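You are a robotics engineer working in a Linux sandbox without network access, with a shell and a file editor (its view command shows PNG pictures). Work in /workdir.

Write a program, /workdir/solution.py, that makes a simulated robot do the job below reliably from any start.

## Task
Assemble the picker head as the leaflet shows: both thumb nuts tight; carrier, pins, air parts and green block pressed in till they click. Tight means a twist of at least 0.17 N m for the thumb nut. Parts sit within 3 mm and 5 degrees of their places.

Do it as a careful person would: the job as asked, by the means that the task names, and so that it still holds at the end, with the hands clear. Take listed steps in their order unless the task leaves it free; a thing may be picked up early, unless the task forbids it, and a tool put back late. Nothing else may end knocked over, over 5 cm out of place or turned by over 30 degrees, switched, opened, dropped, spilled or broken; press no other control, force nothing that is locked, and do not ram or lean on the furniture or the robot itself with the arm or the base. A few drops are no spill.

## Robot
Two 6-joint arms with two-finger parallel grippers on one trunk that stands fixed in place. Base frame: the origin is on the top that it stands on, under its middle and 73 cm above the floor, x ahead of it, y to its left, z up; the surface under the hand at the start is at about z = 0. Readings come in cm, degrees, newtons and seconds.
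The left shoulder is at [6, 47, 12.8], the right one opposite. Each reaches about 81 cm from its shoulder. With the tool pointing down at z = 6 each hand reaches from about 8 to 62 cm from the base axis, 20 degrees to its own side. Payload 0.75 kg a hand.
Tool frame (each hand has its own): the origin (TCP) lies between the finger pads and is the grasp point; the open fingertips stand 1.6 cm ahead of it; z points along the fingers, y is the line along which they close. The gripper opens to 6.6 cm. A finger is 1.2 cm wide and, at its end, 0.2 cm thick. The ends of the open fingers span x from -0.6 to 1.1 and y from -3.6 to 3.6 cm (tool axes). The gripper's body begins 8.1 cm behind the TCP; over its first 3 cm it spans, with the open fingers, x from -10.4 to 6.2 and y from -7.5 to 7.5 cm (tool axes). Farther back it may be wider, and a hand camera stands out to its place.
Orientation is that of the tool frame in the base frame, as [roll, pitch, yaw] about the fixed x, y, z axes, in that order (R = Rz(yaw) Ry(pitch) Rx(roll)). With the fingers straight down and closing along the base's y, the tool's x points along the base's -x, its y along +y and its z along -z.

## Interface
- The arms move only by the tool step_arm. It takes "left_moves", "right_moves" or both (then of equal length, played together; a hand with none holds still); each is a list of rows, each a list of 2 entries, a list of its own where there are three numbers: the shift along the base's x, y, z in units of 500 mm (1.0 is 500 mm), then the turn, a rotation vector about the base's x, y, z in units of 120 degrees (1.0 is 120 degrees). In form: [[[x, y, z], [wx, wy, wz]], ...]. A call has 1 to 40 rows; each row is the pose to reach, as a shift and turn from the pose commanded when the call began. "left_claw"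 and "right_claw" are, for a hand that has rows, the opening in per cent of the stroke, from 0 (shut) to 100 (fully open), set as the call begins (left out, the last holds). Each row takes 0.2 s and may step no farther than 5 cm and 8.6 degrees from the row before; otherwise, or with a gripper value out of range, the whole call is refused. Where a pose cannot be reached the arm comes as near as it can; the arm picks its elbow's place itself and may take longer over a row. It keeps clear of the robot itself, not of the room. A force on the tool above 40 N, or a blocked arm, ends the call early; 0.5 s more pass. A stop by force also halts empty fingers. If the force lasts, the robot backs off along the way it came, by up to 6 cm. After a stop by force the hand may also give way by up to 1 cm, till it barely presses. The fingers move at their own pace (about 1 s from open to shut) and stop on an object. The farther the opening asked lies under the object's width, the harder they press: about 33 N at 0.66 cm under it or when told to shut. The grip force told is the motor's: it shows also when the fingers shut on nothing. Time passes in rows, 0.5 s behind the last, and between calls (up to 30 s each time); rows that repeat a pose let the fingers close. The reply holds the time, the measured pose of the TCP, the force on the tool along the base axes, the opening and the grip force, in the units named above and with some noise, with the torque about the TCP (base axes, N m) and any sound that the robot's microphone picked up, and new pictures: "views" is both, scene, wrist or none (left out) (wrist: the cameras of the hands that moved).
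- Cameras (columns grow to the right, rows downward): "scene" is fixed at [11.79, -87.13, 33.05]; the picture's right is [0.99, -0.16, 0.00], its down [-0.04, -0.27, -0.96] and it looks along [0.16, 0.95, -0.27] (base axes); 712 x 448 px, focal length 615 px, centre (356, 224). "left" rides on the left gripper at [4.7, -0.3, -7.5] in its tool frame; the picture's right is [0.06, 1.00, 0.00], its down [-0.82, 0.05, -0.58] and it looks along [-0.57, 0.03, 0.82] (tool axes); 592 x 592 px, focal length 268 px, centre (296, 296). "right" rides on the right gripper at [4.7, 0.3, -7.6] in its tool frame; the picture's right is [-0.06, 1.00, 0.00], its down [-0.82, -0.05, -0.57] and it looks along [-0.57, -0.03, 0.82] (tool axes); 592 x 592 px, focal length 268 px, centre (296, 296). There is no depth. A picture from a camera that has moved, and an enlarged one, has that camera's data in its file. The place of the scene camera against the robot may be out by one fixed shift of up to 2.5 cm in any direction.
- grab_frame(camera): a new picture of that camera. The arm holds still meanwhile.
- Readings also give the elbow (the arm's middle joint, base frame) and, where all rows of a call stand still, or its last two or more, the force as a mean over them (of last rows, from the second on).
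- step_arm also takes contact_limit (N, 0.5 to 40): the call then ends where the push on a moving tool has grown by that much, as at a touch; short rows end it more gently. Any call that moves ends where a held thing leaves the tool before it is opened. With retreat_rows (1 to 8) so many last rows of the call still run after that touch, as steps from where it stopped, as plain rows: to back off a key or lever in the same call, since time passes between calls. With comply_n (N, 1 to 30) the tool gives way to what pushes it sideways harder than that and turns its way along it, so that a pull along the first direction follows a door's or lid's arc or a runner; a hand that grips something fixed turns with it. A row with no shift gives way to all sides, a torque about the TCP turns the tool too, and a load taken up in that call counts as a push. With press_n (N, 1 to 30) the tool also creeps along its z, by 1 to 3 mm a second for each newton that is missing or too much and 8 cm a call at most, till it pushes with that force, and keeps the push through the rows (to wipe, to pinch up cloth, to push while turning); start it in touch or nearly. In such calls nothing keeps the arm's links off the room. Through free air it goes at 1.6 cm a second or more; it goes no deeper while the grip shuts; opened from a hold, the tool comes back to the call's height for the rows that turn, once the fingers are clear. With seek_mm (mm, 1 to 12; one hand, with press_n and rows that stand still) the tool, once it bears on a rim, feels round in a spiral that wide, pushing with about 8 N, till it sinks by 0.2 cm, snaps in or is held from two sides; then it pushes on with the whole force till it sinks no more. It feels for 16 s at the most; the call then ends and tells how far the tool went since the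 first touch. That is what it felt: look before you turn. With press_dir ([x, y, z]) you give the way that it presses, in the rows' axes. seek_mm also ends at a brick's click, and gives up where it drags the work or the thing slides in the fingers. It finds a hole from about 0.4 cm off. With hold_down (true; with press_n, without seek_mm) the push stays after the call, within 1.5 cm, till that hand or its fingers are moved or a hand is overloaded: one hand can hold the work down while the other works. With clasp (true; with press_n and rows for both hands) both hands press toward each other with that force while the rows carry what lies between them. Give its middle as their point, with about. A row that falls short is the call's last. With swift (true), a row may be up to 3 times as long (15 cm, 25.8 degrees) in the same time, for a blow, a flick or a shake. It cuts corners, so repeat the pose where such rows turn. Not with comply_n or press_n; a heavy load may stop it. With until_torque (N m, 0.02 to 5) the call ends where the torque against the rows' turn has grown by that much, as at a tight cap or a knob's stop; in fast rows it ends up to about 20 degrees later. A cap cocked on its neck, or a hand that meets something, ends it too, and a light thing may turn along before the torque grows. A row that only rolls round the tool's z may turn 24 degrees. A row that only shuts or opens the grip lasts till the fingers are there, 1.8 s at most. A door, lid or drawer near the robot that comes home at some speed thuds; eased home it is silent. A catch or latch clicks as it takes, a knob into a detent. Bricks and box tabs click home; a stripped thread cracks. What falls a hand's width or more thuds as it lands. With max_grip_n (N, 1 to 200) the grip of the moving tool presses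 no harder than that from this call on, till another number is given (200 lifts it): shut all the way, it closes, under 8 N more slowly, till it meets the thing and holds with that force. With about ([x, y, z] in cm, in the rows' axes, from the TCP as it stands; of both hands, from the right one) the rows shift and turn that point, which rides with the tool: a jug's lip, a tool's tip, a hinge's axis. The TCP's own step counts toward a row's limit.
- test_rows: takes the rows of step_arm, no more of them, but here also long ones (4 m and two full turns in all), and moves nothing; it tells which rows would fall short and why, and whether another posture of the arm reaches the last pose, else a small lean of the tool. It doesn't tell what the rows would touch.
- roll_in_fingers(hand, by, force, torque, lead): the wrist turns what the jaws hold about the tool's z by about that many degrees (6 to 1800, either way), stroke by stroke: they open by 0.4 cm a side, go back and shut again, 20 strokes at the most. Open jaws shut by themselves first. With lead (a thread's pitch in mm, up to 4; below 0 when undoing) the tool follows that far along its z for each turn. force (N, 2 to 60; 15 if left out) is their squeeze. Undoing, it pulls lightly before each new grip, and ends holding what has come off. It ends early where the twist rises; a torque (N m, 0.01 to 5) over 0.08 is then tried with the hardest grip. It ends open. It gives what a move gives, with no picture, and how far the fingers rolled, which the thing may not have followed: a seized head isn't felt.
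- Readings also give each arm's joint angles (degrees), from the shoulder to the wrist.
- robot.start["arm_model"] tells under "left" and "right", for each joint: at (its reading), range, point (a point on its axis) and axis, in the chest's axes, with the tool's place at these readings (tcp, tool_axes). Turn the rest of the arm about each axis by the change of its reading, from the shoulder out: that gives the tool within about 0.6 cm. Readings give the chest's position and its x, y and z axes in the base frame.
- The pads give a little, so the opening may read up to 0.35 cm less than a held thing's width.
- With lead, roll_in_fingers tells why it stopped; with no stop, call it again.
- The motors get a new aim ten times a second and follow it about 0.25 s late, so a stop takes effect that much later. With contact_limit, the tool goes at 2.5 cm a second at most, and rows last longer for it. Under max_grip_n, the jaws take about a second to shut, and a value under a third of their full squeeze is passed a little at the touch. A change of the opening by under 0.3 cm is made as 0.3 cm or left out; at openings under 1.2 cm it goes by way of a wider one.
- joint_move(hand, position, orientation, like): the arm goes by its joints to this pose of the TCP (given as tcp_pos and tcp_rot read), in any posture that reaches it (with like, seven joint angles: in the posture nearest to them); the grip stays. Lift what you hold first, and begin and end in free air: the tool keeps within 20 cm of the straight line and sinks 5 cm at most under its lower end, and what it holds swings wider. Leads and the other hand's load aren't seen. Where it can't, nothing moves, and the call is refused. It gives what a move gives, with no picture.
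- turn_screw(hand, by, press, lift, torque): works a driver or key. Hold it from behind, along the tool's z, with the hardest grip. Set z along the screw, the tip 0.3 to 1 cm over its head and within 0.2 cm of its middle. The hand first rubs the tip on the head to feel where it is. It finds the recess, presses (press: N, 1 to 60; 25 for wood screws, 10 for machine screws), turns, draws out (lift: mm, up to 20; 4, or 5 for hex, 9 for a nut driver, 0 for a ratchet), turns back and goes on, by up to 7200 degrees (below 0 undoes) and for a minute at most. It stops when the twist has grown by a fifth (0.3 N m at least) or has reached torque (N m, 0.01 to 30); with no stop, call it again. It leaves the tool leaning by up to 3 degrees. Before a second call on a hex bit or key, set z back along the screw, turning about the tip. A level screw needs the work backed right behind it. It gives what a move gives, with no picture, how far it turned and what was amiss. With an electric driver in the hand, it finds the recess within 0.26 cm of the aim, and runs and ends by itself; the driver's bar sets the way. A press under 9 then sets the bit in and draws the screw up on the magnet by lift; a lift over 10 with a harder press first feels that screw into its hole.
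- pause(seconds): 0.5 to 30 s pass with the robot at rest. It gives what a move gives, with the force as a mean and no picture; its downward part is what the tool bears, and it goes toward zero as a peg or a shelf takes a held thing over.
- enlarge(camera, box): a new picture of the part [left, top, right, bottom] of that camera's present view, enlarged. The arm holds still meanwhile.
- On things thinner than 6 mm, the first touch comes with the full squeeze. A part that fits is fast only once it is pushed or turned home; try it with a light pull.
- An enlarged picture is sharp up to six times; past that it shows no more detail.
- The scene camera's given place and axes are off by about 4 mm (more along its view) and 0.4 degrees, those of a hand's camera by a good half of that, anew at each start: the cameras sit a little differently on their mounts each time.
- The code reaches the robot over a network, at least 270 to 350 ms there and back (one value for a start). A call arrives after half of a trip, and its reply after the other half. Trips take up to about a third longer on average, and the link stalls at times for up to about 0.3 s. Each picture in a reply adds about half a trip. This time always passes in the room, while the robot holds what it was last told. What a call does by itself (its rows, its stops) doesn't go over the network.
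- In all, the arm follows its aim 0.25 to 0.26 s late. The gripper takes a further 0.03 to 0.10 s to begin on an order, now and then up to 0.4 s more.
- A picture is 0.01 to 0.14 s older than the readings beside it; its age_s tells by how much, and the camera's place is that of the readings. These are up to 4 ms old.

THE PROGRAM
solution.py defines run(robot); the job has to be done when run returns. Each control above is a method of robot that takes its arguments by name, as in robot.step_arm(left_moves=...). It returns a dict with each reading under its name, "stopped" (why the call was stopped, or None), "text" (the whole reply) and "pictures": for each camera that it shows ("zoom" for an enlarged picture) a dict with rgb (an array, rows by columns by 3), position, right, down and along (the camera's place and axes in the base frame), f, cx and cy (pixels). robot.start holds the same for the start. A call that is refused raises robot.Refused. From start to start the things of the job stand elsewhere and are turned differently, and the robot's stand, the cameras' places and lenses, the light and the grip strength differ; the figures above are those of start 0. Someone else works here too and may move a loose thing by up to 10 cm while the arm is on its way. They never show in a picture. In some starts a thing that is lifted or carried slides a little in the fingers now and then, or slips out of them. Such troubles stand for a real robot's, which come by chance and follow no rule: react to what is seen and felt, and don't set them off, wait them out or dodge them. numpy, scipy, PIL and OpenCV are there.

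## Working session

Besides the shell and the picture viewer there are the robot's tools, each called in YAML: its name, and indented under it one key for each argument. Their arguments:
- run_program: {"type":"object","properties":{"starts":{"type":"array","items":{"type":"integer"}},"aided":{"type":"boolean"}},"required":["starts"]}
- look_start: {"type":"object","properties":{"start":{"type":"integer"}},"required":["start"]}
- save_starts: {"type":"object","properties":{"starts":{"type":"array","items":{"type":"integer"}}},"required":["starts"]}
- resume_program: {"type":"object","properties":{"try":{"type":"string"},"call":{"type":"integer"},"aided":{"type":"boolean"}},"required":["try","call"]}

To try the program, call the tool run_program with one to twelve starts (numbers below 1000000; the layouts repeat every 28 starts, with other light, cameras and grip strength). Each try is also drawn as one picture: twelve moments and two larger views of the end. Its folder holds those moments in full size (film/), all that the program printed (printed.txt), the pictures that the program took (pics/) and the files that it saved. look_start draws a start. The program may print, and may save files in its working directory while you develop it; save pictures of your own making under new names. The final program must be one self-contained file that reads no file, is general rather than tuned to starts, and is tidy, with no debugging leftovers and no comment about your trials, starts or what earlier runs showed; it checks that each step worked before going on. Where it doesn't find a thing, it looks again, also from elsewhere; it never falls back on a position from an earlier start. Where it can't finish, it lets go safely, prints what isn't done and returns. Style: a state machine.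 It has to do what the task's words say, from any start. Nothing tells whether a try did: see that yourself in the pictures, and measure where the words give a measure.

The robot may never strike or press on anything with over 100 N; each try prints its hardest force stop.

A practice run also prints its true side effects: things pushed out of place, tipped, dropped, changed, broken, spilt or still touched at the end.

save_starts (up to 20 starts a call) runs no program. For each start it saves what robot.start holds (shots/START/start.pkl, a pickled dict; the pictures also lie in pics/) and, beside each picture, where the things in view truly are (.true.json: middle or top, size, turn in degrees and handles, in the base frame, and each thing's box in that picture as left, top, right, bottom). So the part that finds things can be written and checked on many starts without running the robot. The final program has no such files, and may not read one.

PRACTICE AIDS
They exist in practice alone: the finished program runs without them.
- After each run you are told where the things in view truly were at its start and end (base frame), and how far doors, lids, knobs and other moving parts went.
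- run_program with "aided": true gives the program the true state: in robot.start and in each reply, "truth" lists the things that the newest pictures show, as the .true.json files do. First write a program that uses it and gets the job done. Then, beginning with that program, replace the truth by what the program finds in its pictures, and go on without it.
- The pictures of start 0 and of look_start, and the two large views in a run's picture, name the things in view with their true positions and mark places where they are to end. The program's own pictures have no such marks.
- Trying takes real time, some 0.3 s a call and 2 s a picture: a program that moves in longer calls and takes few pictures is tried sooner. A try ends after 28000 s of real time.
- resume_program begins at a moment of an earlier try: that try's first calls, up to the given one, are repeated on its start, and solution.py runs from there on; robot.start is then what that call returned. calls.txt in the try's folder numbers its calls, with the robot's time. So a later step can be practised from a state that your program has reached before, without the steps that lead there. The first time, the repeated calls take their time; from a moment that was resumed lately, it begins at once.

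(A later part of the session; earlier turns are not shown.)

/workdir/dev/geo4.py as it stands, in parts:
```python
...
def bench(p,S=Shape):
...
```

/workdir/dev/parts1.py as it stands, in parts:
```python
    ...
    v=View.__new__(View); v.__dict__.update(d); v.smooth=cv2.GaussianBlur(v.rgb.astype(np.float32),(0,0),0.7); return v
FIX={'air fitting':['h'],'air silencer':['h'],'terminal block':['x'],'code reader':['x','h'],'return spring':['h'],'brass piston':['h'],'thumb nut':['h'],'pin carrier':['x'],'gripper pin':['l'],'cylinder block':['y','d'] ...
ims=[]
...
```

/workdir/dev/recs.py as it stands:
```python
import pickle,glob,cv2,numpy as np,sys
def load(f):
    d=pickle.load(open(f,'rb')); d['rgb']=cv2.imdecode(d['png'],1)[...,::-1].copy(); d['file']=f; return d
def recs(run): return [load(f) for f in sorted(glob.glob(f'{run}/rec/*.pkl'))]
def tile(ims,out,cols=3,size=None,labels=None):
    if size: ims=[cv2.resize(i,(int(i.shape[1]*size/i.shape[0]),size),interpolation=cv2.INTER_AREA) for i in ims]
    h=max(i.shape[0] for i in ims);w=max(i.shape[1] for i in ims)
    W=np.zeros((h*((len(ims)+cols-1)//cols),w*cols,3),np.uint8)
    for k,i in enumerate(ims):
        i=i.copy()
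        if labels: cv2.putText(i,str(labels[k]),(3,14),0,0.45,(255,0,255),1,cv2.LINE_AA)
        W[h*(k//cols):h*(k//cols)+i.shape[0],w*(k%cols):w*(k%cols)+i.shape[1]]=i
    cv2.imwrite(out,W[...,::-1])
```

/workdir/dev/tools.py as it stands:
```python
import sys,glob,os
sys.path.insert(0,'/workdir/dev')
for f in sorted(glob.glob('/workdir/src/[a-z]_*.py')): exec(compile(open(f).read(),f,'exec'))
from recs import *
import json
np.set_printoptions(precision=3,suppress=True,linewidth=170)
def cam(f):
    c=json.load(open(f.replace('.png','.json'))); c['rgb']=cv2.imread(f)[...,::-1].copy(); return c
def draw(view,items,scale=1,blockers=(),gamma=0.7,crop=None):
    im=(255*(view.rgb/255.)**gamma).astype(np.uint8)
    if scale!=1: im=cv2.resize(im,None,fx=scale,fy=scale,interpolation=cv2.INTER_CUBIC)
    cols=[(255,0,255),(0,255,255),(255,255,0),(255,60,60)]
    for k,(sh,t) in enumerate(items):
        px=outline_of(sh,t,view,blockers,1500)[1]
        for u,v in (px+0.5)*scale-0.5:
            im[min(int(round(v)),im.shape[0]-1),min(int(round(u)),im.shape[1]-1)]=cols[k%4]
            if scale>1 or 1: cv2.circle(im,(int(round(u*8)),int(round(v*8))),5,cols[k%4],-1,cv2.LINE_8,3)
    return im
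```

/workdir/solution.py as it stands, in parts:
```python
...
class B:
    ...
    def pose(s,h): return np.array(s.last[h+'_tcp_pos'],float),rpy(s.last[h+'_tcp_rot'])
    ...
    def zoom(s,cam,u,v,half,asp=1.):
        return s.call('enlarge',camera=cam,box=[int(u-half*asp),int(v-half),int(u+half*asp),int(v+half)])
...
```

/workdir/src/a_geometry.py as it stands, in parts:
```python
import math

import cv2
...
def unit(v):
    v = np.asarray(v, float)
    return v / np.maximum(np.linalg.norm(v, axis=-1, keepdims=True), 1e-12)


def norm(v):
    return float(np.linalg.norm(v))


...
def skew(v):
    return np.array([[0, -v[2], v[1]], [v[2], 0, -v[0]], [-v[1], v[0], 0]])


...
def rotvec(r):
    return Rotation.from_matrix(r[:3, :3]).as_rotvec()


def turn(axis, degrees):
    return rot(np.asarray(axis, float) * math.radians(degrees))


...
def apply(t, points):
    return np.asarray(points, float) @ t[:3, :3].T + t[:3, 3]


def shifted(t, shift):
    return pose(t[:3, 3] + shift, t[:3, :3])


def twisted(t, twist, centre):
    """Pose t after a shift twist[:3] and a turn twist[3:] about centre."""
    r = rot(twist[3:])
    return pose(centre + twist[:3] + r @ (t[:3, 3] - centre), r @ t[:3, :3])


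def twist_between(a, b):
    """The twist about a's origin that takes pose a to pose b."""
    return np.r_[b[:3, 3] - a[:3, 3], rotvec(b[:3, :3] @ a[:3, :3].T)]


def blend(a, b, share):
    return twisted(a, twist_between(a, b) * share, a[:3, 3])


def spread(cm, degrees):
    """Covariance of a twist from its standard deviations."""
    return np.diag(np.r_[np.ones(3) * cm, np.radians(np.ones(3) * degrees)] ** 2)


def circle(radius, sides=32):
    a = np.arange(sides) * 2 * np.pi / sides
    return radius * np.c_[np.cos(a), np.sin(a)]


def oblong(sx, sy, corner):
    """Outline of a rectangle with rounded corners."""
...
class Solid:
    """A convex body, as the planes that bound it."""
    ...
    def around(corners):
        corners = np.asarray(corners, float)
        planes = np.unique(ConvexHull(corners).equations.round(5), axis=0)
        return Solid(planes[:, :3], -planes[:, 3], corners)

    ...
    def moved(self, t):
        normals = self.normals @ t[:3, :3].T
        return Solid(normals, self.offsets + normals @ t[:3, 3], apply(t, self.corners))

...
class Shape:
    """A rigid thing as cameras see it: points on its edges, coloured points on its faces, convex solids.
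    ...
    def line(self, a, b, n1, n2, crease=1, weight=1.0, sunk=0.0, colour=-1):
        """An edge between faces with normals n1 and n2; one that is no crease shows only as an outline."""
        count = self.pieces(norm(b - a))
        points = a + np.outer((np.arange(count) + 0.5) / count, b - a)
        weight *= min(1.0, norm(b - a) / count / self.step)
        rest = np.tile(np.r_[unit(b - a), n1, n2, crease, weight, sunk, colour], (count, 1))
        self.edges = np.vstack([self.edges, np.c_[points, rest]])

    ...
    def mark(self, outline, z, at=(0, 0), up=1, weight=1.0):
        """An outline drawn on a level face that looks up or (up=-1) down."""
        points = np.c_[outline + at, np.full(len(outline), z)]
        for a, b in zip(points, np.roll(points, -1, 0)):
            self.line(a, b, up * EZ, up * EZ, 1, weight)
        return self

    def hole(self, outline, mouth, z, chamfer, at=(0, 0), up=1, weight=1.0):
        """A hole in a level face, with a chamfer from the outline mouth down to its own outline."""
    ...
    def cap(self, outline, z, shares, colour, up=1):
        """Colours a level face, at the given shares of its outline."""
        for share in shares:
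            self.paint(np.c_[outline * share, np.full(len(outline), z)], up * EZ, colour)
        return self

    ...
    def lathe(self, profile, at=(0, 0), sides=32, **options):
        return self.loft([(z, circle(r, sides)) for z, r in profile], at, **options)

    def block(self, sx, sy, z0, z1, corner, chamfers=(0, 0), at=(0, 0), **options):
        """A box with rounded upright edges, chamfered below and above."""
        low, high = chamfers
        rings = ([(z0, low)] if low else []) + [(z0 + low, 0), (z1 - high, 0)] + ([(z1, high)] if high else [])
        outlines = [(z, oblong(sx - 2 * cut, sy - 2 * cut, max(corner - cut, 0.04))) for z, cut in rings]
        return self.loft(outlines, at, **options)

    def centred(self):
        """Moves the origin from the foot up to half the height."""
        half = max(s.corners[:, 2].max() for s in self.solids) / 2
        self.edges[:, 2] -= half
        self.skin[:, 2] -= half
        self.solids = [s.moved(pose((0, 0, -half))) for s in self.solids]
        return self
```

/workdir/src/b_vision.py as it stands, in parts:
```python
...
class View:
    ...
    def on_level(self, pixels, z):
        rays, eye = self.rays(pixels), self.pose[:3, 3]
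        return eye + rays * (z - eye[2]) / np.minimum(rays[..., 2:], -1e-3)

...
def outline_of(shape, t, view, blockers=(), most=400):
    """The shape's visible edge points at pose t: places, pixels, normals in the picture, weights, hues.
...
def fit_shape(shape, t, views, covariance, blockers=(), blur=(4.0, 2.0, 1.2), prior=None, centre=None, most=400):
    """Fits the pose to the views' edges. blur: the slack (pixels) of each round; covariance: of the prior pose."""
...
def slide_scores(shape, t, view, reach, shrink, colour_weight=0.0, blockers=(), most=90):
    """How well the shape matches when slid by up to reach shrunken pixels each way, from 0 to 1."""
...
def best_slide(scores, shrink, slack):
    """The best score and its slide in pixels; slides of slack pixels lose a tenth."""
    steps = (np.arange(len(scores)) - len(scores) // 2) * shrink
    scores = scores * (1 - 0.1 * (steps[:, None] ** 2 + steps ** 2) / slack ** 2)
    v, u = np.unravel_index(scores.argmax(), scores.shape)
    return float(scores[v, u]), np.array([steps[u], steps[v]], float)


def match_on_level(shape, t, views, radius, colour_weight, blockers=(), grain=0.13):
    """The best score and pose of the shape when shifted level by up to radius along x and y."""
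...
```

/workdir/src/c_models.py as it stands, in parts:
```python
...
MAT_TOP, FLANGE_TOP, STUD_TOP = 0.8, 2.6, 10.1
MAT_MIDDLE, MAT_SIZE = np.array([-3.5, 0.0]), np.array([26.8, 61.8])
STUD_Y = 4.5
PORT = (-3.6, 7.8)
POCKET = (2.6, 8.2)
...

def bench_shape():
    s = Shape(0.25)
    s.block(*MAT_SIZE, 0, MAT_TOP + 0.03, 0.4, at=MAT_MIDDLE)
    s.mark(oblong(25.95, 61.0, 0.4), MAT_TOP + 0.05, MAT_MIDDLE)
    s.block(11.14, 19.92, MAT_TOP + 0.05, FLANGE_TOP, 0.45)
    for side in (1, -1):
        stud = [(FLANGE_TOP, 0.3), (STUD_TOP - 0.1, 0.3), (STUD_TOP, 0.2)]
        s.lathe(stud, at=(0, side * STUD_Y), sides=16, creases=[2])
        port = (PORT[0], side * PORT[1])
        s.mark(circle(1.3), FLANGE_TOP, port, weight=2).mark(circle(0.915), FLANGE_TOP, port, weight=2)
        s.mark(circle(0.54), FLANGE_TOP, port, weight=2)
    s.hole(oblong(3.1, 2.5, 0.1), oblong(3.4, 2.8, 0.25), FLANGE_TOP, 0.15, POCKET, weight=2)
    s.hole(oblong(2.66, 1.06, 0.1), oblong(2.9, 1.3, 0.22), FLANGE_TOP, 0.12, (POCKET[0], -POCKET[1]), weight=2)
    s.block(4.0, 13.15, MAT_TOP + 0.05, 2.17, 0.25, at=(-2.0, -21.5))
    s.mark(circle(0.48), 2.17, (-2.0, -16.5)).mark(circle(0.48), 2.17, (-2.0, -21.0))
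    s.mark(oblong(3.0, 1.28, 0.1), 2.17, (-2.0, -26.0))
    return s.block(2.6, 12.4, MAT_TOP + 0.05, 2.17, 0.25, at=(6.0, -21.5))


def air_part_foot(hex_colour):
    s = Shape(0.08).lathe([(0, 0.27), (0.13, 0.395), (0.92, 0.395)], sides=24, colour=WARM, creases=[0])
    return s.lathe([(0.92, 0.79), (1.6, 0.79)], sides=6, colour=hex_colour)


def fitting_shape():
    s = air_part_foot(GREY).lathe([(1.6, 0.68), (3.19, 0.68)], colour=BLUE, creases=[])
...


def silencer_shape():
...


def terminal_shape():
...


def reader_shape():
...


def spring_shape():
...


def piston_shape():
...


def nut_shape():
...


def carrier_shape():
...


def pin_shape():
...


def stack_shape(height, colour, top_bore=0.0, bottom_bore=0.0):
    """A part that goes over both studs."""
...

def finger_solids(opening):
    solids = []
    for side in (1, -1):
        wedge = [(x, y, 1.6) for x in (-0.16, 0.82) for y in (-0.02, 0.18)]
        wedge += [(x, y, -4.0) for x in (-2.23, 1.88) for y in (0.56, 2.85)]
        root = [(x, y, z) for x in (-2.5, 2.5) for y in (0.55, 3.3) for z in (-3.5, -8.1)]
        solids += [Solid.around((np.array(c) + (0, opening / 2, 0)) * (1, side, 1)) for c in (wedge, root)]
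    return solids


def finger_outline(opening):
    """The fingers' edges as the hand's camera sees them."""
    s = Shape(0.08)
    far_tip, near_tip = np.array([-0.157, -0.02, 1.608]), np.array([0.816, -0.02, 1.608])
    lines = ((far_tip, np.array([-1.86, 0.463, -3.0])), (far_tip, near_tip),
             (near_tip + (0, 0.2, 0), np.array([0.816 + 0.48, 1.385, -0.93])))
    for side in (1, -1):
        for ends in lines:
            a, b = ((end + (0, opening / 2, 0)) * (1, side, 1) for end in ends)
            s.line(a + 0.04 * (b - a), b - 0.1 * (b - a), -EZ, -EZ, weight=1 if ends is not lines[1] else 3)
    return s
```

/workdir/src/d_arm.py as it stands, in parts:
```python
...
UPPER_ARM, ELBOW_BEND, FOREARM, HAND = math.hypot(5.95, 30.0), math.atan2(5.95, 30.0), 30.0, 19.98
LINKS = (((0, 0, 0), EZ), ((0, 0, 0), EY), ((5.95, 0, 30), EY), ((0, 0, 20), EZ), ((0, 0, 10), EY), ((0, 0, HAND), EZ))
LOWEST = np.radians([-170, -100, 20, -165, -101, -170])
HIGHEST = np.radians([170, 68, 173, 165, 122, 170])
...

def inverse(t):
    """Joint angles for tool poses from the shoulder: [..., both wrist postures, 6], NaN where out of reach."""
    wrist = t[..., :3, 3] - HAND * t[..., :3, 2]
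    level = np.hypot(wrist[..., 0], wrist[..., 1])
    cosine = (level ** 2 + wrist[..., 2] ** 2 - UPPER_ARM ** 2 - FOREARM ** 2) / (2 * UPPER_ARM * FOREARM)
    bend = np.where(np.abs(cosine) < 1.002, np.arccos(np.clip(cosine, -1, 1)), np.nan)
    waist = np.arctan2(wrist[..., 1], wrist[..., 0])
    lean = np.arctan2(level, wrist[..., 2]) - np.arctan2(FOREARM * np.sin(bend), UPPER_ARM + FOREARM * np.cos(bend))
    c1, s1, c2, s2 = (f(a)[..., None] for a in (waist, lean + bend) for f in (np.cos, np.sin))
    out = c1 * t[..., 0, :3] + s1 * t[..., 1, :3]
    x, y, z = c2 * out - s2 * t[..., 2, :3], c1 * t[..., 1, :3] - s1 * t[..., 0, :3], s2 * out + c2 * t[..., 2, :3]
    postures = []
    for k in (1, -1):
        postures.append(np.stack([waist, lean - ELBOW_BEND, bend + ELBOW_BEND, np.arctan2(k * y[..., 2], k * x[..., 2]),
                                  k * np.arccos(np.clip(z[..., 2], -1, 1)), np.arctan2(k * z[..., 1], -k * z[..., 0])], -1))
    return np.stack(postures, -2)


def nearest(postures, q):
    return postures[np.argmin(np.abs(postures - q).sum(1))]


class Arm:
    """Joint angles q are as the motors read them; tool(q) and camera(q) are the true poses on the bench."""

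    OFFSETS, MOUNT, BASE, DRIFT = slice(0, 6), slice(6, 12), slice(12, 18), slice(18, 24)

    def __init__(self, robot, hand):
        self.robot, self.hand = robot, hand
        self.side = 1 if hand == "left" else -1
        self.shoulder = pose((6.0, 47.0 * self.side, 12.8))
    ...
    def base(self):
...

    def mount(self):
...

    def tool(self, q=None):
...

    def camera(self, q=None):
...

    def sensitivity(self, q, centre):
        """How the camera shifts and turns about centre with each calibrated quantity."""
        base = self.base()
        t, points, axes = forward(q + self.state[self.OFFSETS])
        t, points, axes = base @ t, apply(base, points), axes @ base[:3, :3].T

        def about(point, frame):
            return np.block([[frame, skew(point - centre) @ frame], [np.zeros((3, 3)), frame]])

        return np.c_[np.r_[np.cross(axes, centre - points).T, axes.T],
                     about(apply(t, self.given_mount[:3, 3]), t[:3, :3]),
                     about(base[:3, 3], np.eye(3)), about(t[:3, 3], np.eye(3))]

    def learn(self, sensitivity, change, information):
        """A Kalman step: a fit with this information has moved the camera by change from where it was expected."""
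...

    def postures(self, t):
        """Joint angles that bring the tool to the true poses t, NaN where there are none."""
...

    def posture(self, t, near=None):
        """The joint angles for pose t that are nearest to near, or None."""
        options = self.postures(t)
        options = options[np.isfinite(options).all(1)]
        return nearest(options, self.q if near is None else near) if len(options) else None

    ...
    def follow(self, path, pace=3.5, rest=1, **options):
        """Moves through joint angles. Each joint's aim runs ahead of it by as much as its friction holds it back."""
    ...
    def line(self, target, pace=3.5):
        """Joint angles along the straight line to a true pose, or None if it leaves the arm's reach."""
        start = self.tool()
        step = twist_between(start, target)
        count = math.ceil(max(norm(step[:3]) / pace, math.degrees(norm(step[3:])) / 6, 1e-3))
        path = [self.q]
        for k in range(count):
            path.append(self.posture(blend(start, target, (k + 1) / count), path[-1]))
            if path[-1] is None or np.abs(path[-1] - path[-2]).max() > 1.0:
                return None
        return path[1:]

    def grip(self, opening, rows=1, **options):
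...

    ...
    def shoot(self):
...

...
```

```bash
cd /workdir && python - <<'E'
import re
s=open('src/c_models.py').read()
old=s[s.index('def bench_shape():'):s.index('def air_part_foot')]
new='''def flange_shape():
    s = Shape(0.25).block(11.14, 19.92, MAT_TOP + 0.05, FLANGE_TOP, 0.45)
    for side, colour in ((1, BLUE), (-1, WARM)):
        stud = [(FLANGE_TOP, 0.3), (STUD_TOP - 0.1, 0.3), (STUD_TOP, 0.2)]
        s.lathe(stud, at=(0, side * STUD_Y), sides=16, creases=[2])
        port = (PORT[0], side * PORT[1])
        s.mark(circle(1.3), FLANGE_TOP, port, weight=2).mark(circle(0.915), FLANGE_TOP, port, weight=2)
        s.mark(circle(0.54), FLANGE_TOP, port, weight=2).cap(circle(1.1, 12) + port, FLANGE_TOP, [1], colour)
    s.hole(oblong(3.1, 2.5, 0.1), oblong(3.4, 2.8, 0.25), FLANGE_TOP, 0.15, POCKET, weight=2)
    return s.hole(oblong(2.66, 1.06, 0.1), oblong(2.9, 1.3, 0.22), FLANGE_TOP, 0.12, (POCKET[0], -POCKET[1]), weight=2)


def bench_shape():
    s = flange_shape().block(*MAT_SIZE, 0, MAT_TOP + 0.03, 0.4, at=MAT_MIDDLE)
    s.mark(oblong(25.95, 61.0, 0.4), MAT_TOP + 0.05, MAT_MIDDLE)
    s.block(4.0, 13.15, MAT_TOP + 0.05, 2.17, 0.25, at=(-2.0, -21.5))
    s.mark(circle(0.48), 2.17, (-2.0, -16.5)).mark(circle(0.48), 2.17, (-2.0, -21.0))
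    s.mark(oblong(3.0, 1.28, 0.1), 2.17, (-2.0, -26.0))
    return s.block(2.6, 12.4, MAT_TOP + 0.05, 2.17, 0.25, at=(6.0, -21.5))


'''
s=s.replace(old,new)
old=s[s.index('def finger_solids'):s.index('def finger_outline')]
new='''def finger_slabs(opening):
    """Both fingers, each as a wedge and its root: arrays of 2 x 2 x 2 corners."""
    wedge = [[[(x, y, z) for x in xs] for y in ys]
             for xs, ys, z in (((-0.16, 0.82), (-0.02, 0.18), 1.6), ((-2.23, 1.88), (0.56, 2.85), -4.0))]
    root = [[[(x, y, z) for x in (-2.5, 2.5)] for y in (0.55, 3.3)] for z in (-3.5, -8.1)]
    return [(np.array(slab) + (0, opening / 2, 0)) * (1, side, 1) for side in (1, -1) for slab in (wedge, root)]


def finger_solids(opening):
    return [Solid.around(slab.reshape(-1, 3)) for slab in finger_slabs(opening)]


def slab_points(slab, spacing, layers=None):
    """Points on the surface of a slab of 2 x 2 x 2 corners, layer by layer."""
    points = []
    for share in np.linspace(0, 1, int(norm(slab[1, 0, 0] - slab[0, 0, 0]) / spacing) + 2) if layers is None else layers:
        (a, b), (c, d) = slab[0] + share * (slab[1] - slab[0])
        us, vs = (np.linspace(0, 1, int(norm(e - a) / spacing) + 2) for e in (b, c))
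        points += [a + u * (b - a) + v * (c - a) for u in us for v in vs
                   if share in (0, 1) or u in (0, 1) or v in (0, 1)]
    return np.array(points)


@functools.lru_cache(maxsize=None)
def hand_points(opening):
    """Points on the gripper's surface, each with the room that it should be given."""
    slabs = finger_slabs(opening)
    points = [slab_points(wedge, 0.5, (0, 0.06, 0.13, 0.2, 0.28, 0.37)) for wedge in slabs[::2]]
    points += [slab_points(wedge, 0.9, (0.48, 0.6, 0.73, 0.86, 0.99)) for wedge in slabs[::2]]
    points += [slab_points(root, 1.3) for root in slabs[1::2]]
    for xs, ys, zs in (((-2.0, 2.0), (-7.5, 7.5), (-8.1, -10.5)), ((2.0, 6.2), (-0.9, 0.9), (-7.5, -11.0)),
                       ((-3.5, 3.5), (-3.5, 3.5), (-10.5, -16.0))):
        points.append(slab_points(np.array([[[(x, y, z) for x in xs] for y in ys] for z in zs]), 1.4))
    depth_camera = (((-10.4, -8.2), (-12.0, -10.2)), ((-6.8, -10.6), (-8.4, -12.6)))
    points.append(slab_points(np.array([[[(x, y, z) for x, z in ends] for y in (-2.1, 2.1)] for ends in depth_camera]), 1.4))
    points = np.vstack(points)
    return points, np.interp(-points[:, 2], (-1.6, 0, 4, 9), (0.03, 0.12, 0.4, 0.8))


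'''
s=s.replace(old,new)
open('src/c_models.py','w').write(s)

s=open('src/a_geometry.py').read()
s=s.replace("import math\n","import functools\nimport math\n",1)
open('src/a_geometry.py','w').write(s)

s=open('src/d_arm.py').read()
old=s[s.index('def inverse(t):'):s.index('class Arm:')]
new='''def inverse(t):
    """Joint angles for tool poses from the shoulder, with the wrist bent downward; NaN where out of reach."""
    wrist = t[..., :3, 3] - HAND * t[..., :3, 2]
    level = np.hypot(wrist[..., 0], wrist[..., 1])
    cosine = (level ** 2 + wrist[..., 2] ** 2 - UPPER_ARM ** 2 - FOREARM ** 2) / (2 * UPPER_ARM * FOREARM)
    bend = np.where(np.abs(cosine) < 1, np.arccos(np.clip(cosine, -1, 1)), np.nan)
    waist = np.arctan2(wrist[..., 1], wrist[..., 0])
    lean = np.arctan2(level, wrist[..., 2]) - np.arctan2(FOREARM * np.sin(bend), UPPER_ARM + FOREARM * np.cos(bend))
    c1, s1, c2, s2 = (f(a)[..., None] for a in (waist, lean + bend) for f in (np.cos, np.sin))
    out = c1 * t[..., 0, :3] + s1 * t[..., 1, :3]
    x, y, z = c2 * out - s2 * t[..., 2, :3], c1 * t[..., 1, :3] - s1 * t[..., 0, :3], s2 * out + c2 * t[..., 2, :3]
    return np.stack([waist, lean - ELBOW_BEND, bend + ELBOW_BEND, np.arctan2(y[..., 2], x[..., 2]),
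                     np.arccos(np.clip(z[..., 2], -1, 1)), np.arctan2(z[..., 1], -z[..., 0])], -1)


def about(point, frame, centre):
    """Turns a twist about point, in the axes of frame, into the same twist about centre."""
    return np.block([[frame, skew(point - centre) @ frame], [np.zeros((3, 3)), frame]])


'''
s=s.replace(old,new)
s=s.replace("LOWEST = np.radians([-170, -100, 20, -165, -101, -170])","LOWEST = np.radians([-170, -100, 18, -165, 4, -170])")
s=s.replace('''
        def about(point, frame):
            return np.block([[frame, skew(point - centre) @ frame], [np.zeros((3, 3)), frame]])

''','')
s=s.replace('''about(apply(t, self.given_mount[:3, 3]), t[:3, :3]),
                     about(base[:3, 3], np.eye(3)), about(t[:3, 3], np.eye(3))]''','''about(apply(t, self.given_mount[:3, 3]), t[:3, :3], centre),
                     about(base[:3, 3], np.eye(3), centre), about(t[:3, 3], np.eye(3), centre)]''')
old=s[s.index('    def posture(self, t'):s.index('    # Moves')]
new='''    def posture(self, t):
        q = self.postures(t)
        return q if np.isfinite(q).all() else None

'''
s=s.replace(old,new)
s=s.replace("self.posture(blend(start, target, (k + 1) / count), path[-1])","self.posture(blend(start, target, (k + 1) / count))")
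open('src/d_arm.py','w').write(s)
E
cat dev/ba.py | cut -c1-200; cat dev/parts1.py | cut -c1-220; ls runs/006_start7 runs/006_start7/pics | head -30
```

```text
from tools import *
class Fixed(Shape):
    counts=None
    def __init__(s,step): super().__init__(step); s.k=0; s.rows=[]
    def pieces(s,length):
        if len(Fixed.counts)<=s.k: Fixed.counts.append(max(1,round(length/s.step)))
        s.k+=1; return Fixed.counts[s.k-1]
    def paint(s,*a): return s
def adjust(make,P,groups,free,rounds=(2.0,1.5,1.2,1.2),sig=0.3,pcov=spread(1,3),most=1200):
    """groups: list of [pose of shape, views, blockers]"""
    from scipy.spatial import cKDTree
    P=dict(P)
    for slack in rounds:
        Fixed.counts=[]; sh=make(P,Fixed)
        D=np.stack([(make({**P,k:P[k]+1e-3},Fixed).edges[:,:3]-sh.edges[:,:3])/1e-3 for k in free],-1)
        tree=cKDTree(sh.edges[:,:3])
        n=len(free); H=np.eye(n)/sig**2; g=np.zeros(n); sc=[]
        for G in groups:
            f=fit_shape(sh,G[0],G[1],pcov,G[2],blur=(slack,slack),most=most); G[0]=t=f.pose; sc.append(f.score)
            A=np.zeros((6+n,6+n)); b=np.zeros(6+n); A[:6,:6]=np.linalg.inv(pcov)
            for v in G[1]:
                pts,px,nr,w,hu=outline_of(sh,t,v,G[2],most)
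                if len(pts)<4: continue
                idx=tree.query(apply(inv(t),pts))[1]
                loc=apply(inv(v.pose),pts)
                gr=(np.c_[nr,-(nr*loc[:,:2]).sum(1)/loc[:,2]]*v.f/loc[:,2:])@v.pose[:3,:3].T
                J=np.c_[gr,np.cross(pts-t[:3,3],gr),np.einsum('ni,nik->nk',gr@t[:3,:3],D[idx])]
                pl,st=edge_marks(v,px,nr,hu,int(2.5*slack+2))
                L=st*np.exp(-0.5*(pl/slack)**2); L/=L.sum(1,keepdims=True)+0.15
                A+=J.T@(J*(w*L.sum(1))[:,None]); b+=J.T@(w*(L*pl).sum(1))
            K=A[6:,:6]@np.linalg.inv(A[:6,:6]); H+=A[6:,6:]-K@A[:6,6:]; g+=b[6:]-K@b[:6]
        d=np.linalg.solve(H,g)
        for k,x in zip(free,d): P[k]+=x
        print('round',slack,'score %.3f'%np.mean(sc),'max step %.3f'%abs(d).max())
    sd=np.sqrt(np.diag(np.linalg.inv(H)))
    print(', '.join('%s=%.3f(%.3f)'%(k,P[k],s) for k,s in zip(free,sd)))
    return P
MOUNT={'left':None,'right':None}
def toolpose(rd,h): return pose(rd[h+'_tcp_pos'],Rotation.from_euler('xyz',rd[h+'_tcp_rot'],degrees=True).as_matrix())
def handviews(run):
    """groups of views that share a pose"""
    G=[]
    for r in recs(run):
        if r['cam']=='scene' or r['tag'] in('side','scene'): continue
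        v=View(r); rd=r['read']
        h=min(('left','right'),key=lambda h:norm(np.array(rd[h+'_tcp_pos'])-v.pose[:3,3]))
        t=toolpose(rd,h); m=inv(v.pose)@t
        v.blinds=[s.moved(m) for s in finger_solids(rd[h+'_opening']+0.2)]
        if r['cam']=='zoom': G[-1]['views'].append(v)
        else: G.append(dict(h=h,tool=t,views=[v],read=rd,tag=r['tag'],given=v.pose.copy(),file=r['file']))
    return G
def localize(sh,B,G):
    v=G['views'][0]; t=G['tool']; best=None
    for roll in (-6,-3,0,3,6):
        v.pose=twisted(G['given'],np.r_[0,0,0,G['given'][:3,2]*np.radians(roll)],t[:3,3])
        s,d=best_slide(slide_scores(sh,B,v,22,2,most=250),2,60)
        if best is None or s>best[0]: best=(s,d,v.pose)
    s,d,T=best
    T=T@pose(r=rot([d[1]/v.f,-d[0]/v.f,0])*1.0)
    v.pose=T
    f=fit_shape(sh,B,[v],spread(1.5,4),blur=(8,6,4,3,2,1.5,1.2),centre=t[:3,3])
    T=B@inv(f.pose)@T
    for u in G['views']: u.pose=T
    G['cam']=T;G['score']=f.score;G['info']=f.information;G['count']=f.count
    return f
from parts0 import *
import io,contextlib
data=pickle.load(open('dev/partviews.pkl','rb'))
def mk(d):
    v=View.__new__(View); v.__dict__.update(d); v.smooth=cv2.GaussianBlur(v.rgb.astype(np.float32),(0,0),0.7); return v
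FIX={'air fitting':['h'],'air silencer':['h'],'terminal block':['x'],'code reader':['x','h'],'return spring':['h'],'brass piston':['h'],'thumb nut':['h'],'pin carrier':['x'],'gripper pin':['l'],'cylinder block':['y','d']
ims=[]
for k,(make,p,hue) in SPEC.items():
    groups=[[t,[mk(d) for d in vs],()] for t,vs in data[k]]
    if k=='return spring': groups=groups[:1]
    f=io.StringIO()
    with contextlib.redirect_stdout(f): P=adjust(make,p,groups,[a for a in p if a not in FIX[k]],rounds=(4,4,3,3,2,2,1.5,1.5),sig=0.03,pcov=spread(0.05,2))
    print(k,f.getvalue().split('\n')[-3][10:22],{a:round(float(b),2) for a,b in P.items()},[apply(g[0],(0,0,p['h']/2)).round(2) for g in groups])
    sh=make(P)
    for g in (groups[0],groups[-1]):
        v=g[1][0]; im=draw(v,[(sh,g[0])],gamma=0.6); px=v.project(np.concatenate([apply(g[0],s.corners) for s in sh.solids])); c=((px.min(0)+px.max(0))/2).astype(int); r=int((px.max(0)-px.min(0)).max()*0.6)
        ims.append(cv2.resize(np.pad(im,((r,r),(r,r),(0,0)))[c[1]:c[1]+2*r,c[0]:c[0]+2*r],(320,320),interpolation=cv2.INTER_AREA))
tile(ims,'pics/a.png',6)
runs/006_start7:
calls.txt
film
film.png
pics
printed.txt
rec
solution.py

runs/006_start7/pics:
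000_left.json
000_left.png
000_right.json
000_right.png
000_scene.json
000_scene.png
003_scene.json
003_scene.png
008_left.json
008_left.png
011_left.json
011_left.png
012_zoom.json
012_zoom.png
013_zoom.json
013_zoom.png
014_zoom.json
014_zoom.png
016_zoom.json
016_zoom.png
```

```bash
cd /workdir && cat > src/e_world.py <<'E'

# ----------------------------------------------------------------------------
# What the robot knows of its bench, and how it looks at it.
# ----------------------------------------------------------------------------

class Trouble(Exception):
    """A step has not worked."""


class Kind:
    """A kind of part. fold: how many turns about its axis are alike (0: all); ups: what may point up at rest."""

    def __init__(self, name, shape, hue, fold, ups, flips=False):
        self.name, self.shape, self.hue, self.fold, self.flips = name, shape.centred(), hue, fold, flips
        self.ups = [unit(up) for up in ups]
        self.corners = np.vstack([s.corners for s in shape.solids])
        self.size = np.ptp(self.corners, axis=0)
        self.height, self.radius = self.size[2], np.linalg.norm(self.corners, axis=1).max()
        edges = shape.edges[:, :3]
        self.points = edges[np.unique(np.rint(edges / 0.4), axis=0, return_index=True)[1]]


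FITTING = Kind("air fitting", fitting_shape(), BLUE, 6, (EY, EZ, -EZ))
SILENCER = Kind("air silencer", silencer_shape(), WARM, 6, (EY, EZ))
TERMINAL = Kind("green block", terminal_shape(), GREEN, 2, (EY, EX, EZ, -EZ))
READER = Kind("code reader", reader_shape(), WARM, 2, (EZ, EY, EX, -EZ))
INSULATOR = Kind("insulating plate", stack_shape(0.8, RED), RED, 2, (EZ,), True)
CYLINDER = Kind("cylinder block", stack_shape(4.6, GREY, 1.24), GREY, 2, (EZ,))
SPRING = Kind("spring", spring_shape(), RED, 0, (EZ, EX), True)
PISTON = Kind("piston", piston_shape(), WARM, 0, (EZ, (1, 0, 0.15)))
END_PLATE = Kind("end plate", stack_shape(0.8, DARK, 0.7, 0.7), DARK, 2, (EZ,), True)
NUT = Kind("thumb nut", nut_shape(), WARM, 0, (EZ, -EZ))
CARRIER = Kind("pin carrier", carrier_shape(), GREY, 4, (EZ, -EZ))
PIN = Kind("pin", pin_shape(), DARK, 0, (EZ, EX))


class Part:
    """One part: where it was last seen, and whether it is mounted."""

    def __init__(self, kind, t):
        self.kind, self.mounted = kind, False
        self.put(t)

    def put(self, t):
        self.pose = t
        self.solids = [s.moved(t) for s in self.kind.shape.solids]


class World:
    def __init__(self, robot):
        self.robot = robot
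        self.arms = [Arm(robot, "left"), Arm(robot, "right")]
        self.flange, self.bench = flange_shape(), bench_shape()
        self.parts = []
        self.furniture = []

    def solids(self, but=()):
        return [s for part in self.parts if part not in but for s in part.solids]

    # Where the hands and their cameras are

    def find_bench(self, arm):
        """Looks for the flange in the arm's present view and anchors the bench frame on it."""
        view = arm.shoot()
        middles = view.on_level([(u, v) for u in (120, 296, 472) for v in (60, 200, 340)], 0)
        for yaws in ((-8, 0, 8), range(16, 352, 8)):
            matches = [match_on_level(self.flange, pose(p, turn(EZ, yaw)), [view], 12, 0.4, grain=0.4)
                       for p in middles for yaw in yaws]
            fits = [fit_shape(self.bench, t, [view], spread(1.5, 4), blur=(6, 5, 4, 3, 2, 1.5))
                    for _, t in sorted(matches, key=lambda m: -m[0])[:3]]
            best = max(fits, key=lambda f: f.score)
            if best.score > 0.4:
                heading = math.degrees(math.atan2(best.pose[1, 0], best.pose[0, 0]))
                for each in self.arms:
                    each.stand = inv(pose(best.pose[:3, 3] * (1, 1, 0), turn(EZ, heading))) @ each.stand
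                return True
        return False

    def calibrate_mount(self, arm):
        """Finds how the camera sits on the hand from the edges of the fingers."""
        whole = arm.shoot()
        views = [whole, arm.zoom(whole, apply(arm.tool(), FINGERTIP), arm.opening + 3)]
        sensitivity = np.zeros((6, len(arm.state)))
        sensitivity[:, arm.MOUNT] = about(arm.given_mount[:3, 3], np.eye(3), np.zeros(3))
        for view in views:
            view.pose, view.blinds = arm.mount(), []
        prior = sensitivity @ arm.covariance @ sensitivity.T
        fingers = finger_outline(arm.opening)
        fit = fit_shape(fingers, np.eye(4), views[:1], prior, blur=(8, 6, 4, 3, 2))
        fit = fit_shape(fingers, fit.pose, views, prior, blur=(3, 2, 1.5), prior=np.eye(4))
        if fit.score > 0.4:
            arm.learn(sensitivity, twist_between(np.eye(4), inv(fit.pose)), fit.information)
        return fit

    def localise(self, arm, views, centre, hidden=()):
        """Corrects the arm's calibration, and so the poses of views from one place, by the bench in them."""
        whole, blockers = views[0], self.solids() + list(hidden)
        sensitivity = arm.sensitivity(whole.q, centre)
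        prior = sensitivity @ arm.covariance @ sensitivity.T
        per_cm = whole.f / norm(centre - whole.pose[:3, 3])
        doubt = per_cm * math.sqrt(np.trace(prior[:3, :3]) + 50 * np.trace(prior[3:, 3:]))
        starts = [np.eye(4)]
        if doubt > 4:
            starts += self._slid_benches(whole, centre, doubt, blockers)
        blur = [b for b in (8, 6, 4, 3, 2) if b < doubt + 2] + [1.5]
        fits = [fit_shape(self.bench, t, [whole], prior, blockers, blur, np.eye(4), centre, 250) for t in starts]
        fit = max(fits, key=lambda f: f.score)
        blur = (3, 2, 1.4) if len(views) > 1 else (1.2,)
        fit = fit_shape(self.bench, fit.pose, views, prior, blockers, blur, np.eye(4), centre)
        if fit.score > 0.3 and fit.count > 15:
            back = inv(fit.pose)
            arm.learn(sensitivity, np.r_[apply(back, centre) - centre, rotvec(back)], fit.information)
            for view in views:
                view.pose = arm.camera(view.q)
        return fit

    def _slid_benches(self, view, centre, doubt, blockers):
        """Poses of the bench, rolled and slid across the picture, that match its edges best."""
        eye, found = view.pose[:3, 3], []
        for roll in (-6, -3, 0, 3, 6) if doubt > 10 else (0,):
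            t = twisted(np.eye(4), np.r_[0, 0, 0, unit(centre - eye) * math.radians(roll)], eye)
            reach = int(min(1.2 * doubt + 3, 40))
            score, slide = best_slide(slide_scores(self.bench, t, view, reach, 2, 0, blockers, 200), 2, 2 * reach)
            shift = view.pose[:3, :2] @ slide * apply(inv(view.pose), centre)[2] / view.f
            found.append((score, shifted(t, shift)))
        return [t for _, t in sorted(found, key=lambda m: -m[0])[:2]]

    def look(self, arm, point, size=None, hidden=()):
        """A whole view and, with size, an enlarged one round point, both placed by the bench."""
        views = [arm.shoot()]
        self.localise(arm, views, point, hidden)
        if size:
            views.append(arm.zoom(views[0], point, size))
        return views
E
cat > dev/build.py <<'E'
import glob,sys
src=''
for f in sorted(glob.glob('/workdir/src/[a-z]_*.py')): src+=open(f).read()+'\n'
src=src.rstrip('\n')+'\n'
for f in sys.argv[1:]: src+='\n\n'+open(f).read()
open('/workdir/solution.py','w').write(src)
compile(src,'solution.py','exec'); print(len(src.split('\n')),'lines')
E
cat > dev/dbg.py <<'E'
import pickle,os,time
np.set_printoptions(precision=2,suppress=True,linewidth=170)
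NAMES={'air fitting':FITTING,'air silencer':SILENCER,'terminal block':TERMINAL,'code reader':READER,'insulating plate':INSULATOR,'cylinder block':CYLINDER,'return spring':SPRING,'brass piston':PISTON,'end plate':END_PLATE,'thumb nut':NUT,'pin carrier':CARRIER,'gripper pin':PIN}
_n=[0]
def snap(view,items,tag,gamma=0.7):
    im=(255*(view.rgb/255.)**gamma).astype(np.uint8)
    cols=[(255,0,255),(0,255,255),(255,255,0),(255,60,60)]
    for k,(sh,t) in enumerate(items):
        for u,v in outline_of(sh,t,view,(),600)[1]:
            cv2.circle(im,(int(round(u*8)),int(round(v*8))),5,cols[k%4],-1,cv2.LINE_8,3)
    cv2.putText(im,'%d %s'%(_n[0],tag),(3,16),0,0.55,(255,0,255),1,cv2.LINE_AA)
    os.makedirs('dbg',exist_ok=True)
    cv2.imwrite('dbg/%03d_%s.jpg'%(_n[0],tag.replace(' ','_')),im[...,::-1],[1,88]); _n[0]+=1
def deg(t): return np.r_[t[:3],np.degrees(t[3:])]
def tool_down(yaw,tilt=0): return turn(EZ,yaw)@np.diag([-1.,1,-1])@turn(EY,tilt)
def jmove(arm,t,**k):
    q=arm.posture(t); assert q is not None,'unreachable'
    n=max(2,int(np.abs(q-arm.q).max()/0.09)+1)
    return arm.follow([arm.q+(q-arm.q)*(i+1)/n for i in range(n)],**k)
def lmove(arm,t,tag='',pace=3.5,**k):
    p=arm.line(t,pace); assert p is not None,'no line'
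    r=arm.follow(p,pace,**k)
    print('  lmove',tag,'err',deg(twist_between(t,arm.tool())),'F',arm.force,r['stopped'])
    return r
def save_state(w,name):
    r=w.robot; w.robot=None
    for a in w.arms: a.robot=None
    d=dict(arms=[a.__dict__ for a in w.arms],parts=[(p.kind.name,p.pose,p.mounted) for p in w.parts])
    pickle.dump(d,open(name,'wb')); w.robot=r
    for a in w.arms: a.robot=r
def load_state(w,name):
    d=pickle.load(open(name,'rb'))
    for a,s in zip(w.arms,d['arms']): a.__dict__.update(s); a.robot=w.robot
    for n,t,m in d['parts']:
        p=Part([k for k in NAMES.values() if k.name==n][0],t); p.mounted=m; w.parts.append(p)
E
cat > dev/x1.py <<'E'
def run(robot):
    w=World(robot); L,R=w.arms
    jmove(L,pose((22,40,24),tool_down(0)))
    jmove(R,pose((27,-6,26),tool_down(20,0)))
    for op in (6.6,2.0):
        R.grip(op); f=w.calibrate_mount(R); print('mount',op,R.opening,f.score,deg(R.state[R.MOUNT]),np.sqrt(np.diag(R.covariance))[6:9])
    R.grip(6.6)
    t0=time.process_time(); print(w.find_bench(R),R.stand[:3,3],time.process_time()-t0)
    rng=np.random.default_rng(0)
    for k in range(14):
        while 1:
            t=pose((rng.uniform(-12,2),rng.uniform(-25,0),rng.uniform(14,20)),tool_down(rng.uniform(-30,150),rng.uniform(-30,25)))
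            if R.posture(t) is not None: break
        jmove(R,t); e0=deg(twist_between(t,R.tool())); t1=R.tool()
        v=R.shoot(); t0=time.process_time(); f=w.localise(R,[v],t[:3,3]*(1,1,0)+(0,0,2))
        print(k,'arrive',e0,'corr',deg(twist_between(t1,R.tool())),'score %.2f n %d cpu %.2f'%(f.score,f.count,time.process_time()-t0))
        snap(v,[(w.bench,np.eye(4))],'loc')
        if k%3==0:
            for i in range(3): lmove(R,t)
            lmove(R,shifted(t,(0,0,-1)),'down',pace=0.5); lmove(R,shifted(t,(0,0,-1.4)),'down',pace=0.5)
    print(np.degrees(R.state[:6]),deg(R.state[6:12]),deg(R.state[12:18]),np.degrees(R.lag))
    save_state(w,'state.pkl')
E
python dev/build.py dev/dbg.py dev/x1.py && python -c "
import time;t=time.time();exec(open('solution.py').read());print(time.time()-t,len(hand_points(3.0)[0]))"
```

```text
1101 lines
1.715207576751709 830
```

run_program:
  starts: [1]

```text
start 1: the program ran to its end; ended at 99 s after 63 calls; force stops 0; side effects: none; picture: runs/011_start1/film.png
truly, at the start (base frame, cm): insulating plate middle [37.8, 30.5, 2.0], turned -90.0 degrees; cylinder block middle [21.0, 30.5, 3.1], turned -90.0 degrees; return spring middle [7.3, 3.4, 1.1], turned 7.0 degrees; brass piston middle [18.1, 7.3, 3.5], turned 90.0 degrees; end plate middle [29.4, 30.5, 2.0], turned -90.0 degrees; code reader middle [47.2, -19.6, 1.2], turned 3.0 degrees; thumb nut middle [13.1, 20.8, 0.8], turned 100.0 degrees; thumb nut middle [16.5, -13.6, 1.6], turned -24.0 degrees; pin carrier middle [25.4, -13.8, 2.0], turned -65.0 degrees; gripper pin middle [38.5, -8.0, 3.6], turned -90.0 degrees; gripper pin middle [38.5, -11.0, 3.6], turned -90.0 degrees; gripper pin middle [38.5, -14.0, 3.6], turned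 -90.0 degrees; gripper pin middle [38.5, -17.0, 3.6], turned -90.0 degrees; air fitting middle [22.1, -20.9, 1.5], turned 137.0 degrees; air silencer middle [18.4, -21.6, 1.5], turned -160.0 degrees; terminal block middle [14.3, -2.6, 1.1], turned 180.0 degrees
truly, at the end (base frame, cm): insulating plate middle [37.8, 30.5, 2.0], turned -90.0 degrees; cylinder block middle [21.0, 30.5, 3.1], turned -90.0 degrees; return spring middle [7.3, 3.4, 1.1], turned 7.0 degrees; brass piston middle [18.1, 7.3, 3.5], turned 90.0 degrees; end plate middle [29.4, 30.5, 2.0], turned -90.0 degrees; code reader middle [47.2, -19.6, 1.2], turned 3.0 degrees; thumb nut middle [13.1, 20.8, 0.8], turned 100.0 degrees; thumb nut middle [16.5, -13.6, 1.6], turned -24.0 degrees; pin carrier middle [25.4, -13.8, 2.0], turned -65.0 degrees; gripper pin middle [38.5, -8.0, 3.6], turned -90.0 degrees; gripper pin middle [38.5, -11.0, 3.6], turned -90.0 degrees; gripper pin middle [38.5, -14.0, 3.6], turned -90.0 degrees; gripper pin middle [38.5, -17.0, 3.6], turned -90.0 degrees; air fitting middle [22.1, -20.9, 1.5], turned 137.0 degrees; air silencer middle [18.4, -21.6, 1.5], turned -160.0 degrees; terminal block middle [14.3, -2.6, 1.1], turned 180.0 degrees
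  2.5] None
4 arrive [ 0.14 -0.06 -0.49 -0.25  0.98 -0.27] corr [ 0.02 -0.05  0.02 -0.11  0.02 -0.01] score 0.71 n 450 cpu 0.04
5 arrive [ 0.12  0.1  -0.13 -0.42  1.6   0.01] corr [ 0.02 -0.05  0.   -0.05 -0.03 -0.01] score 0.75 n 445 cpu 0.04
6 arrive [ 0.03 -0.15  0.35 -1.13 -0.83  0.14] corr [-0.05  0.01 -0.02  0.05  0.02  0.05] score 0.83 n 375 cpu 0.03
  lmove  err [-0.07 -0.13  0.24 -0.91 -0.7   0.23] F [ 7.2 13.7  2.3] None
  lmove  err [-0.28  0.04 -0.15 -0.87  0.01  0.18] F [0.3 1.3 5.1] None
  lmove  err [-0.25  0.05 -0.12 -0.73 -0.02  0.1 ] F [ 2.5  3.9 -3.4] None
  lmove down err [-0.24  0.08  0.21 -0.28 -0.21  0.22] F [2.7 5.9 4.2] None
  lmove down err [-0.14  0.05 -0.1  -0.53 -0.35  0.32] F [1.2 0.9 4.9] None
7 arrive [ 0.11  0.25  0.06 -1.38 -0.54 -0.18] corr [ 0.06  0.03  0.03  0.01 -0.02 -0.01] score 0.73 n 511 cpu 0.04
8 arrive [-0.21  0.22  0.17 -0.94 -0.71  0.24] corr [-0.02  0.02 -0.01  0.03  0.02  0.03] score 0.85 n 587 cpu 0.03
9 arrive [-0.19  0.24  0.31 -0.47 -0.64  0.5 ] corr [-0.05  0.02 -0.02 -0.02  0.06  0.01] score 0.81 n 499 cpu 0.04
  lmove  err [-0.13  0.12  0.31 -0.16 -0.41  0.4 ] F [ 1.7 14.5  2.2] None
  lmove  err [-0.09  0.06  0.22 -0.16 -0.41  0.4 ] F [ 2.5 14.8  1.3] None
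  lmove  err [-0.05  0.06 -0.09 -0.51 -0.07  0.27] F [-0.8 -5.  -0.5] None
  lmove down err [ 0.03 -0.06  0.06 -0.19 -0.21  0.08] F [1.2 7.7 3.9] None
  lmove down err [-0.02  0.06  0.08 -0.03 -0.07  0.1 ] F [-1.3  0.8  5.3] None
10 arrive [-0.07 -0.19  0.28 -0.    1.8  -0.51] corr [-0.06 -0.03 -0.01 -0.09  0.01 -0.02] score 0.75 n 433 cpu 0.03
11 arrive [0.01 0.02 0.42 0.56 0.13 0.44] corr [-0.04 -0.01 -0.04 -0.03 -0.    0.03] score 0.80 n 421 cpu 0.03
12 arrive [ 0.05  0.22 -0.2  -1.38  1.99 -0.58] corr [ 0.04 -0.04  0.04 -0.06  0.05 -0.02] score 0.75 n 436 cpu 0.03
  lmove  err [ 0.1   0.2  -0.16 -1.5   1.68 -0.23] F [10.8 20.1  6.5] None
  lmove  err [ 0.14  0.2  -0.15 -1.42  1.48  0.06] F [ 9.4 19.3  7. ] None
  lmove  err [ 0.16  0.21 -0.29 -1.66  1.02  0.15] F [10.3 18.5  6.6] None
  lmove down err [ 0.2   0.27 -0.8  -1.97  1.25  0.1 ] F [10.1 20.8  6.6] None
  lmove down err [ 0.22  0.2  -1.09 -1.81  1.12  0.06] F [ 9.9 20.5  5.4] None
13 arrive [ 0.18  0.1  -0.39 -0.85  0.51 -0.06] corr [-0.01 -0.05  0.01  0.04  0.07  0.04] score 0.71 n 431 cpu 0.03
[ 0.22  0.41 -0.08 -2.36 -0.12  0.29] [ 0.17 -0.2  -0.01 -0.05  0.16 -0.01] [-1.09  0.44  0.18 -0.24 -0.33  0.61] [[-0.16 -1.19 -0.52 -0.17 -0.28 -0.19]
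 [ 0.16  1.19  0.52  0.17  0.28  0.19]]
```

```bash
cd /workdir && head -22 runs/011_start1/printed.txt; tail -5 runs/011_start1/calls.txt | cut -c1-300; cat > dev/sheet.py <<'E'
import sys,glob,cv2
sys.path.insert(0,'/workdir/dev')
from recs import tile
fs=[]
cols=int(sys.argv[1]); size=int(sys.argv[2])
for a in sys.argv[3:]: fs+=sorted(glob.glob(a))
tile([cv2.imread(f)[...,::-1] for f in fs],'/workdir/pics/a.png',cols,size)
print(len(fs))
E
python dev/sheet.py 3 440 'runs/011_start1/dbg/00[0-2]*' 'runs/011_start1/dbg/01[0-2]*'
```

```text
mount 6.6 6.59 0.9511478202674413 [ 0.17 -0.17  0.01  0.06  0.09  0.07] [0.03 0.04 0.02]
mount 2.0 2.05 0.9256629527491782 [ 0.17 -0.17  0.    0.08  0.1   0.07] [0.02 0.02 0.02]
True [-31.51  -9.33   0.  ] 0.36782518500000005
0 arrive [-0.27 -0.3   0.18 -0.89 -0.03  0.09] corr [-0.91  0.35 -0.23 -1.66 -2.11  1.1 ] score 0.79 n 484 cpu 0.25
  lmove  err [-0.16 -0.1   0.29 -0.14 -0.66 -0.43] F [ -8.3 -10.4  -2.5] None
  lmove  err [-0.11 -0.03  0.35  0.07 -0.43 -0.37] F [ -8.8 -10.5  -3.1] None
  lmove  err [-0.07 -0.02  0.08 -0.27 -0.02 -0.13] F [ -9.3 -10.4  -2. ] None
  lmove down err [-0.25 -0.19 -0.2  -0.17 -0.05 -0.14] F [2.5 2.4 4.8] None
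  lmove down err [-0.1   0.01  0.21 -0.   -0.14 -0.1 ] F [-7.2 -8.7 -1.5] None
1 arrive [-0.17 -0.09  0.17 -0.1   0.43  0.05] corr [-0.02  0.06 -0.02  0.01  0.07 -0.05] score 0.84 n 554 cpu 0.03
2 arrive [-0.14  0.01 -0.36 -0.03  0.46  0.82] corr [-0.23 -0.07 -0.31 -0.15  0.05  0.  ] score 0.85 n 415 cpu 0.04
3 arrive [-0.05  0.29  0.23 -0.62  1.8   0.06] corr [-0.04 -0.05 -0.03 -0.1  -0.01 -0.03] score 0.80 n 460 cpu 0.05
  lmove  err [-0.05  0.04  0.46 -0.24  1.36  0.08] F [ 5.8 12.5  2.9] None
  lmove  err [ 0.07 -0.07  0.31 -0.08  0.75  0.24] F [ 5.8 12.3  2.8] None
  lmove  err [ 0.02 -0.08  0.18 -0.07  0.75  0.25] F [ 5.8 12.4  3.2] None
  lmove down err [ 0.07 -0.06 -0.09 -0.54  0.88 -0.19] F [1.1 1.5 5. ] None
  lmove down err [-0.05  0.02  0.15 -0.05  0.45 -0.12] F [ 5.8 11.5  2.5] None
4 arrive [ 0.14 -0.06 -0.49 -0.25  0.98 -0.27] corr [ 0.02 -0.05  0.02 -0.11  0.02 -0.01] score 0.71 n 450 cpu 0.04
5 arrive [ 0.12  0.1  -0.13 -0.42  1.6   0.01] corr [ 0.02 -0.05  0.   -0.05 -0.03 -0.01] score 0.75 n 445 cpu 0.04
6 arrive [ 0.03 -0.15  0.35 -1.13 -0.83  0.14] corr [-0.05  0.01 -0.02  0.05  0.02  0.05] score 0.83 n 375 cpu 0.03
  lmove  err [-0.07 -0.13  0.24 -0.91 -0.7   0.23] F [ 7.2 13.7  2.3] None
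  lmove  err [-0.28  0.04 -0.15 -0.87  0.01  0.18] F [0.3 1.3 5.1] None
59 92.8 s step_arm
60 94.3 s step_arm
61 95.8 s step_arm
62 97.8 s step_arm
63 98.2 s grab_frame
6
```

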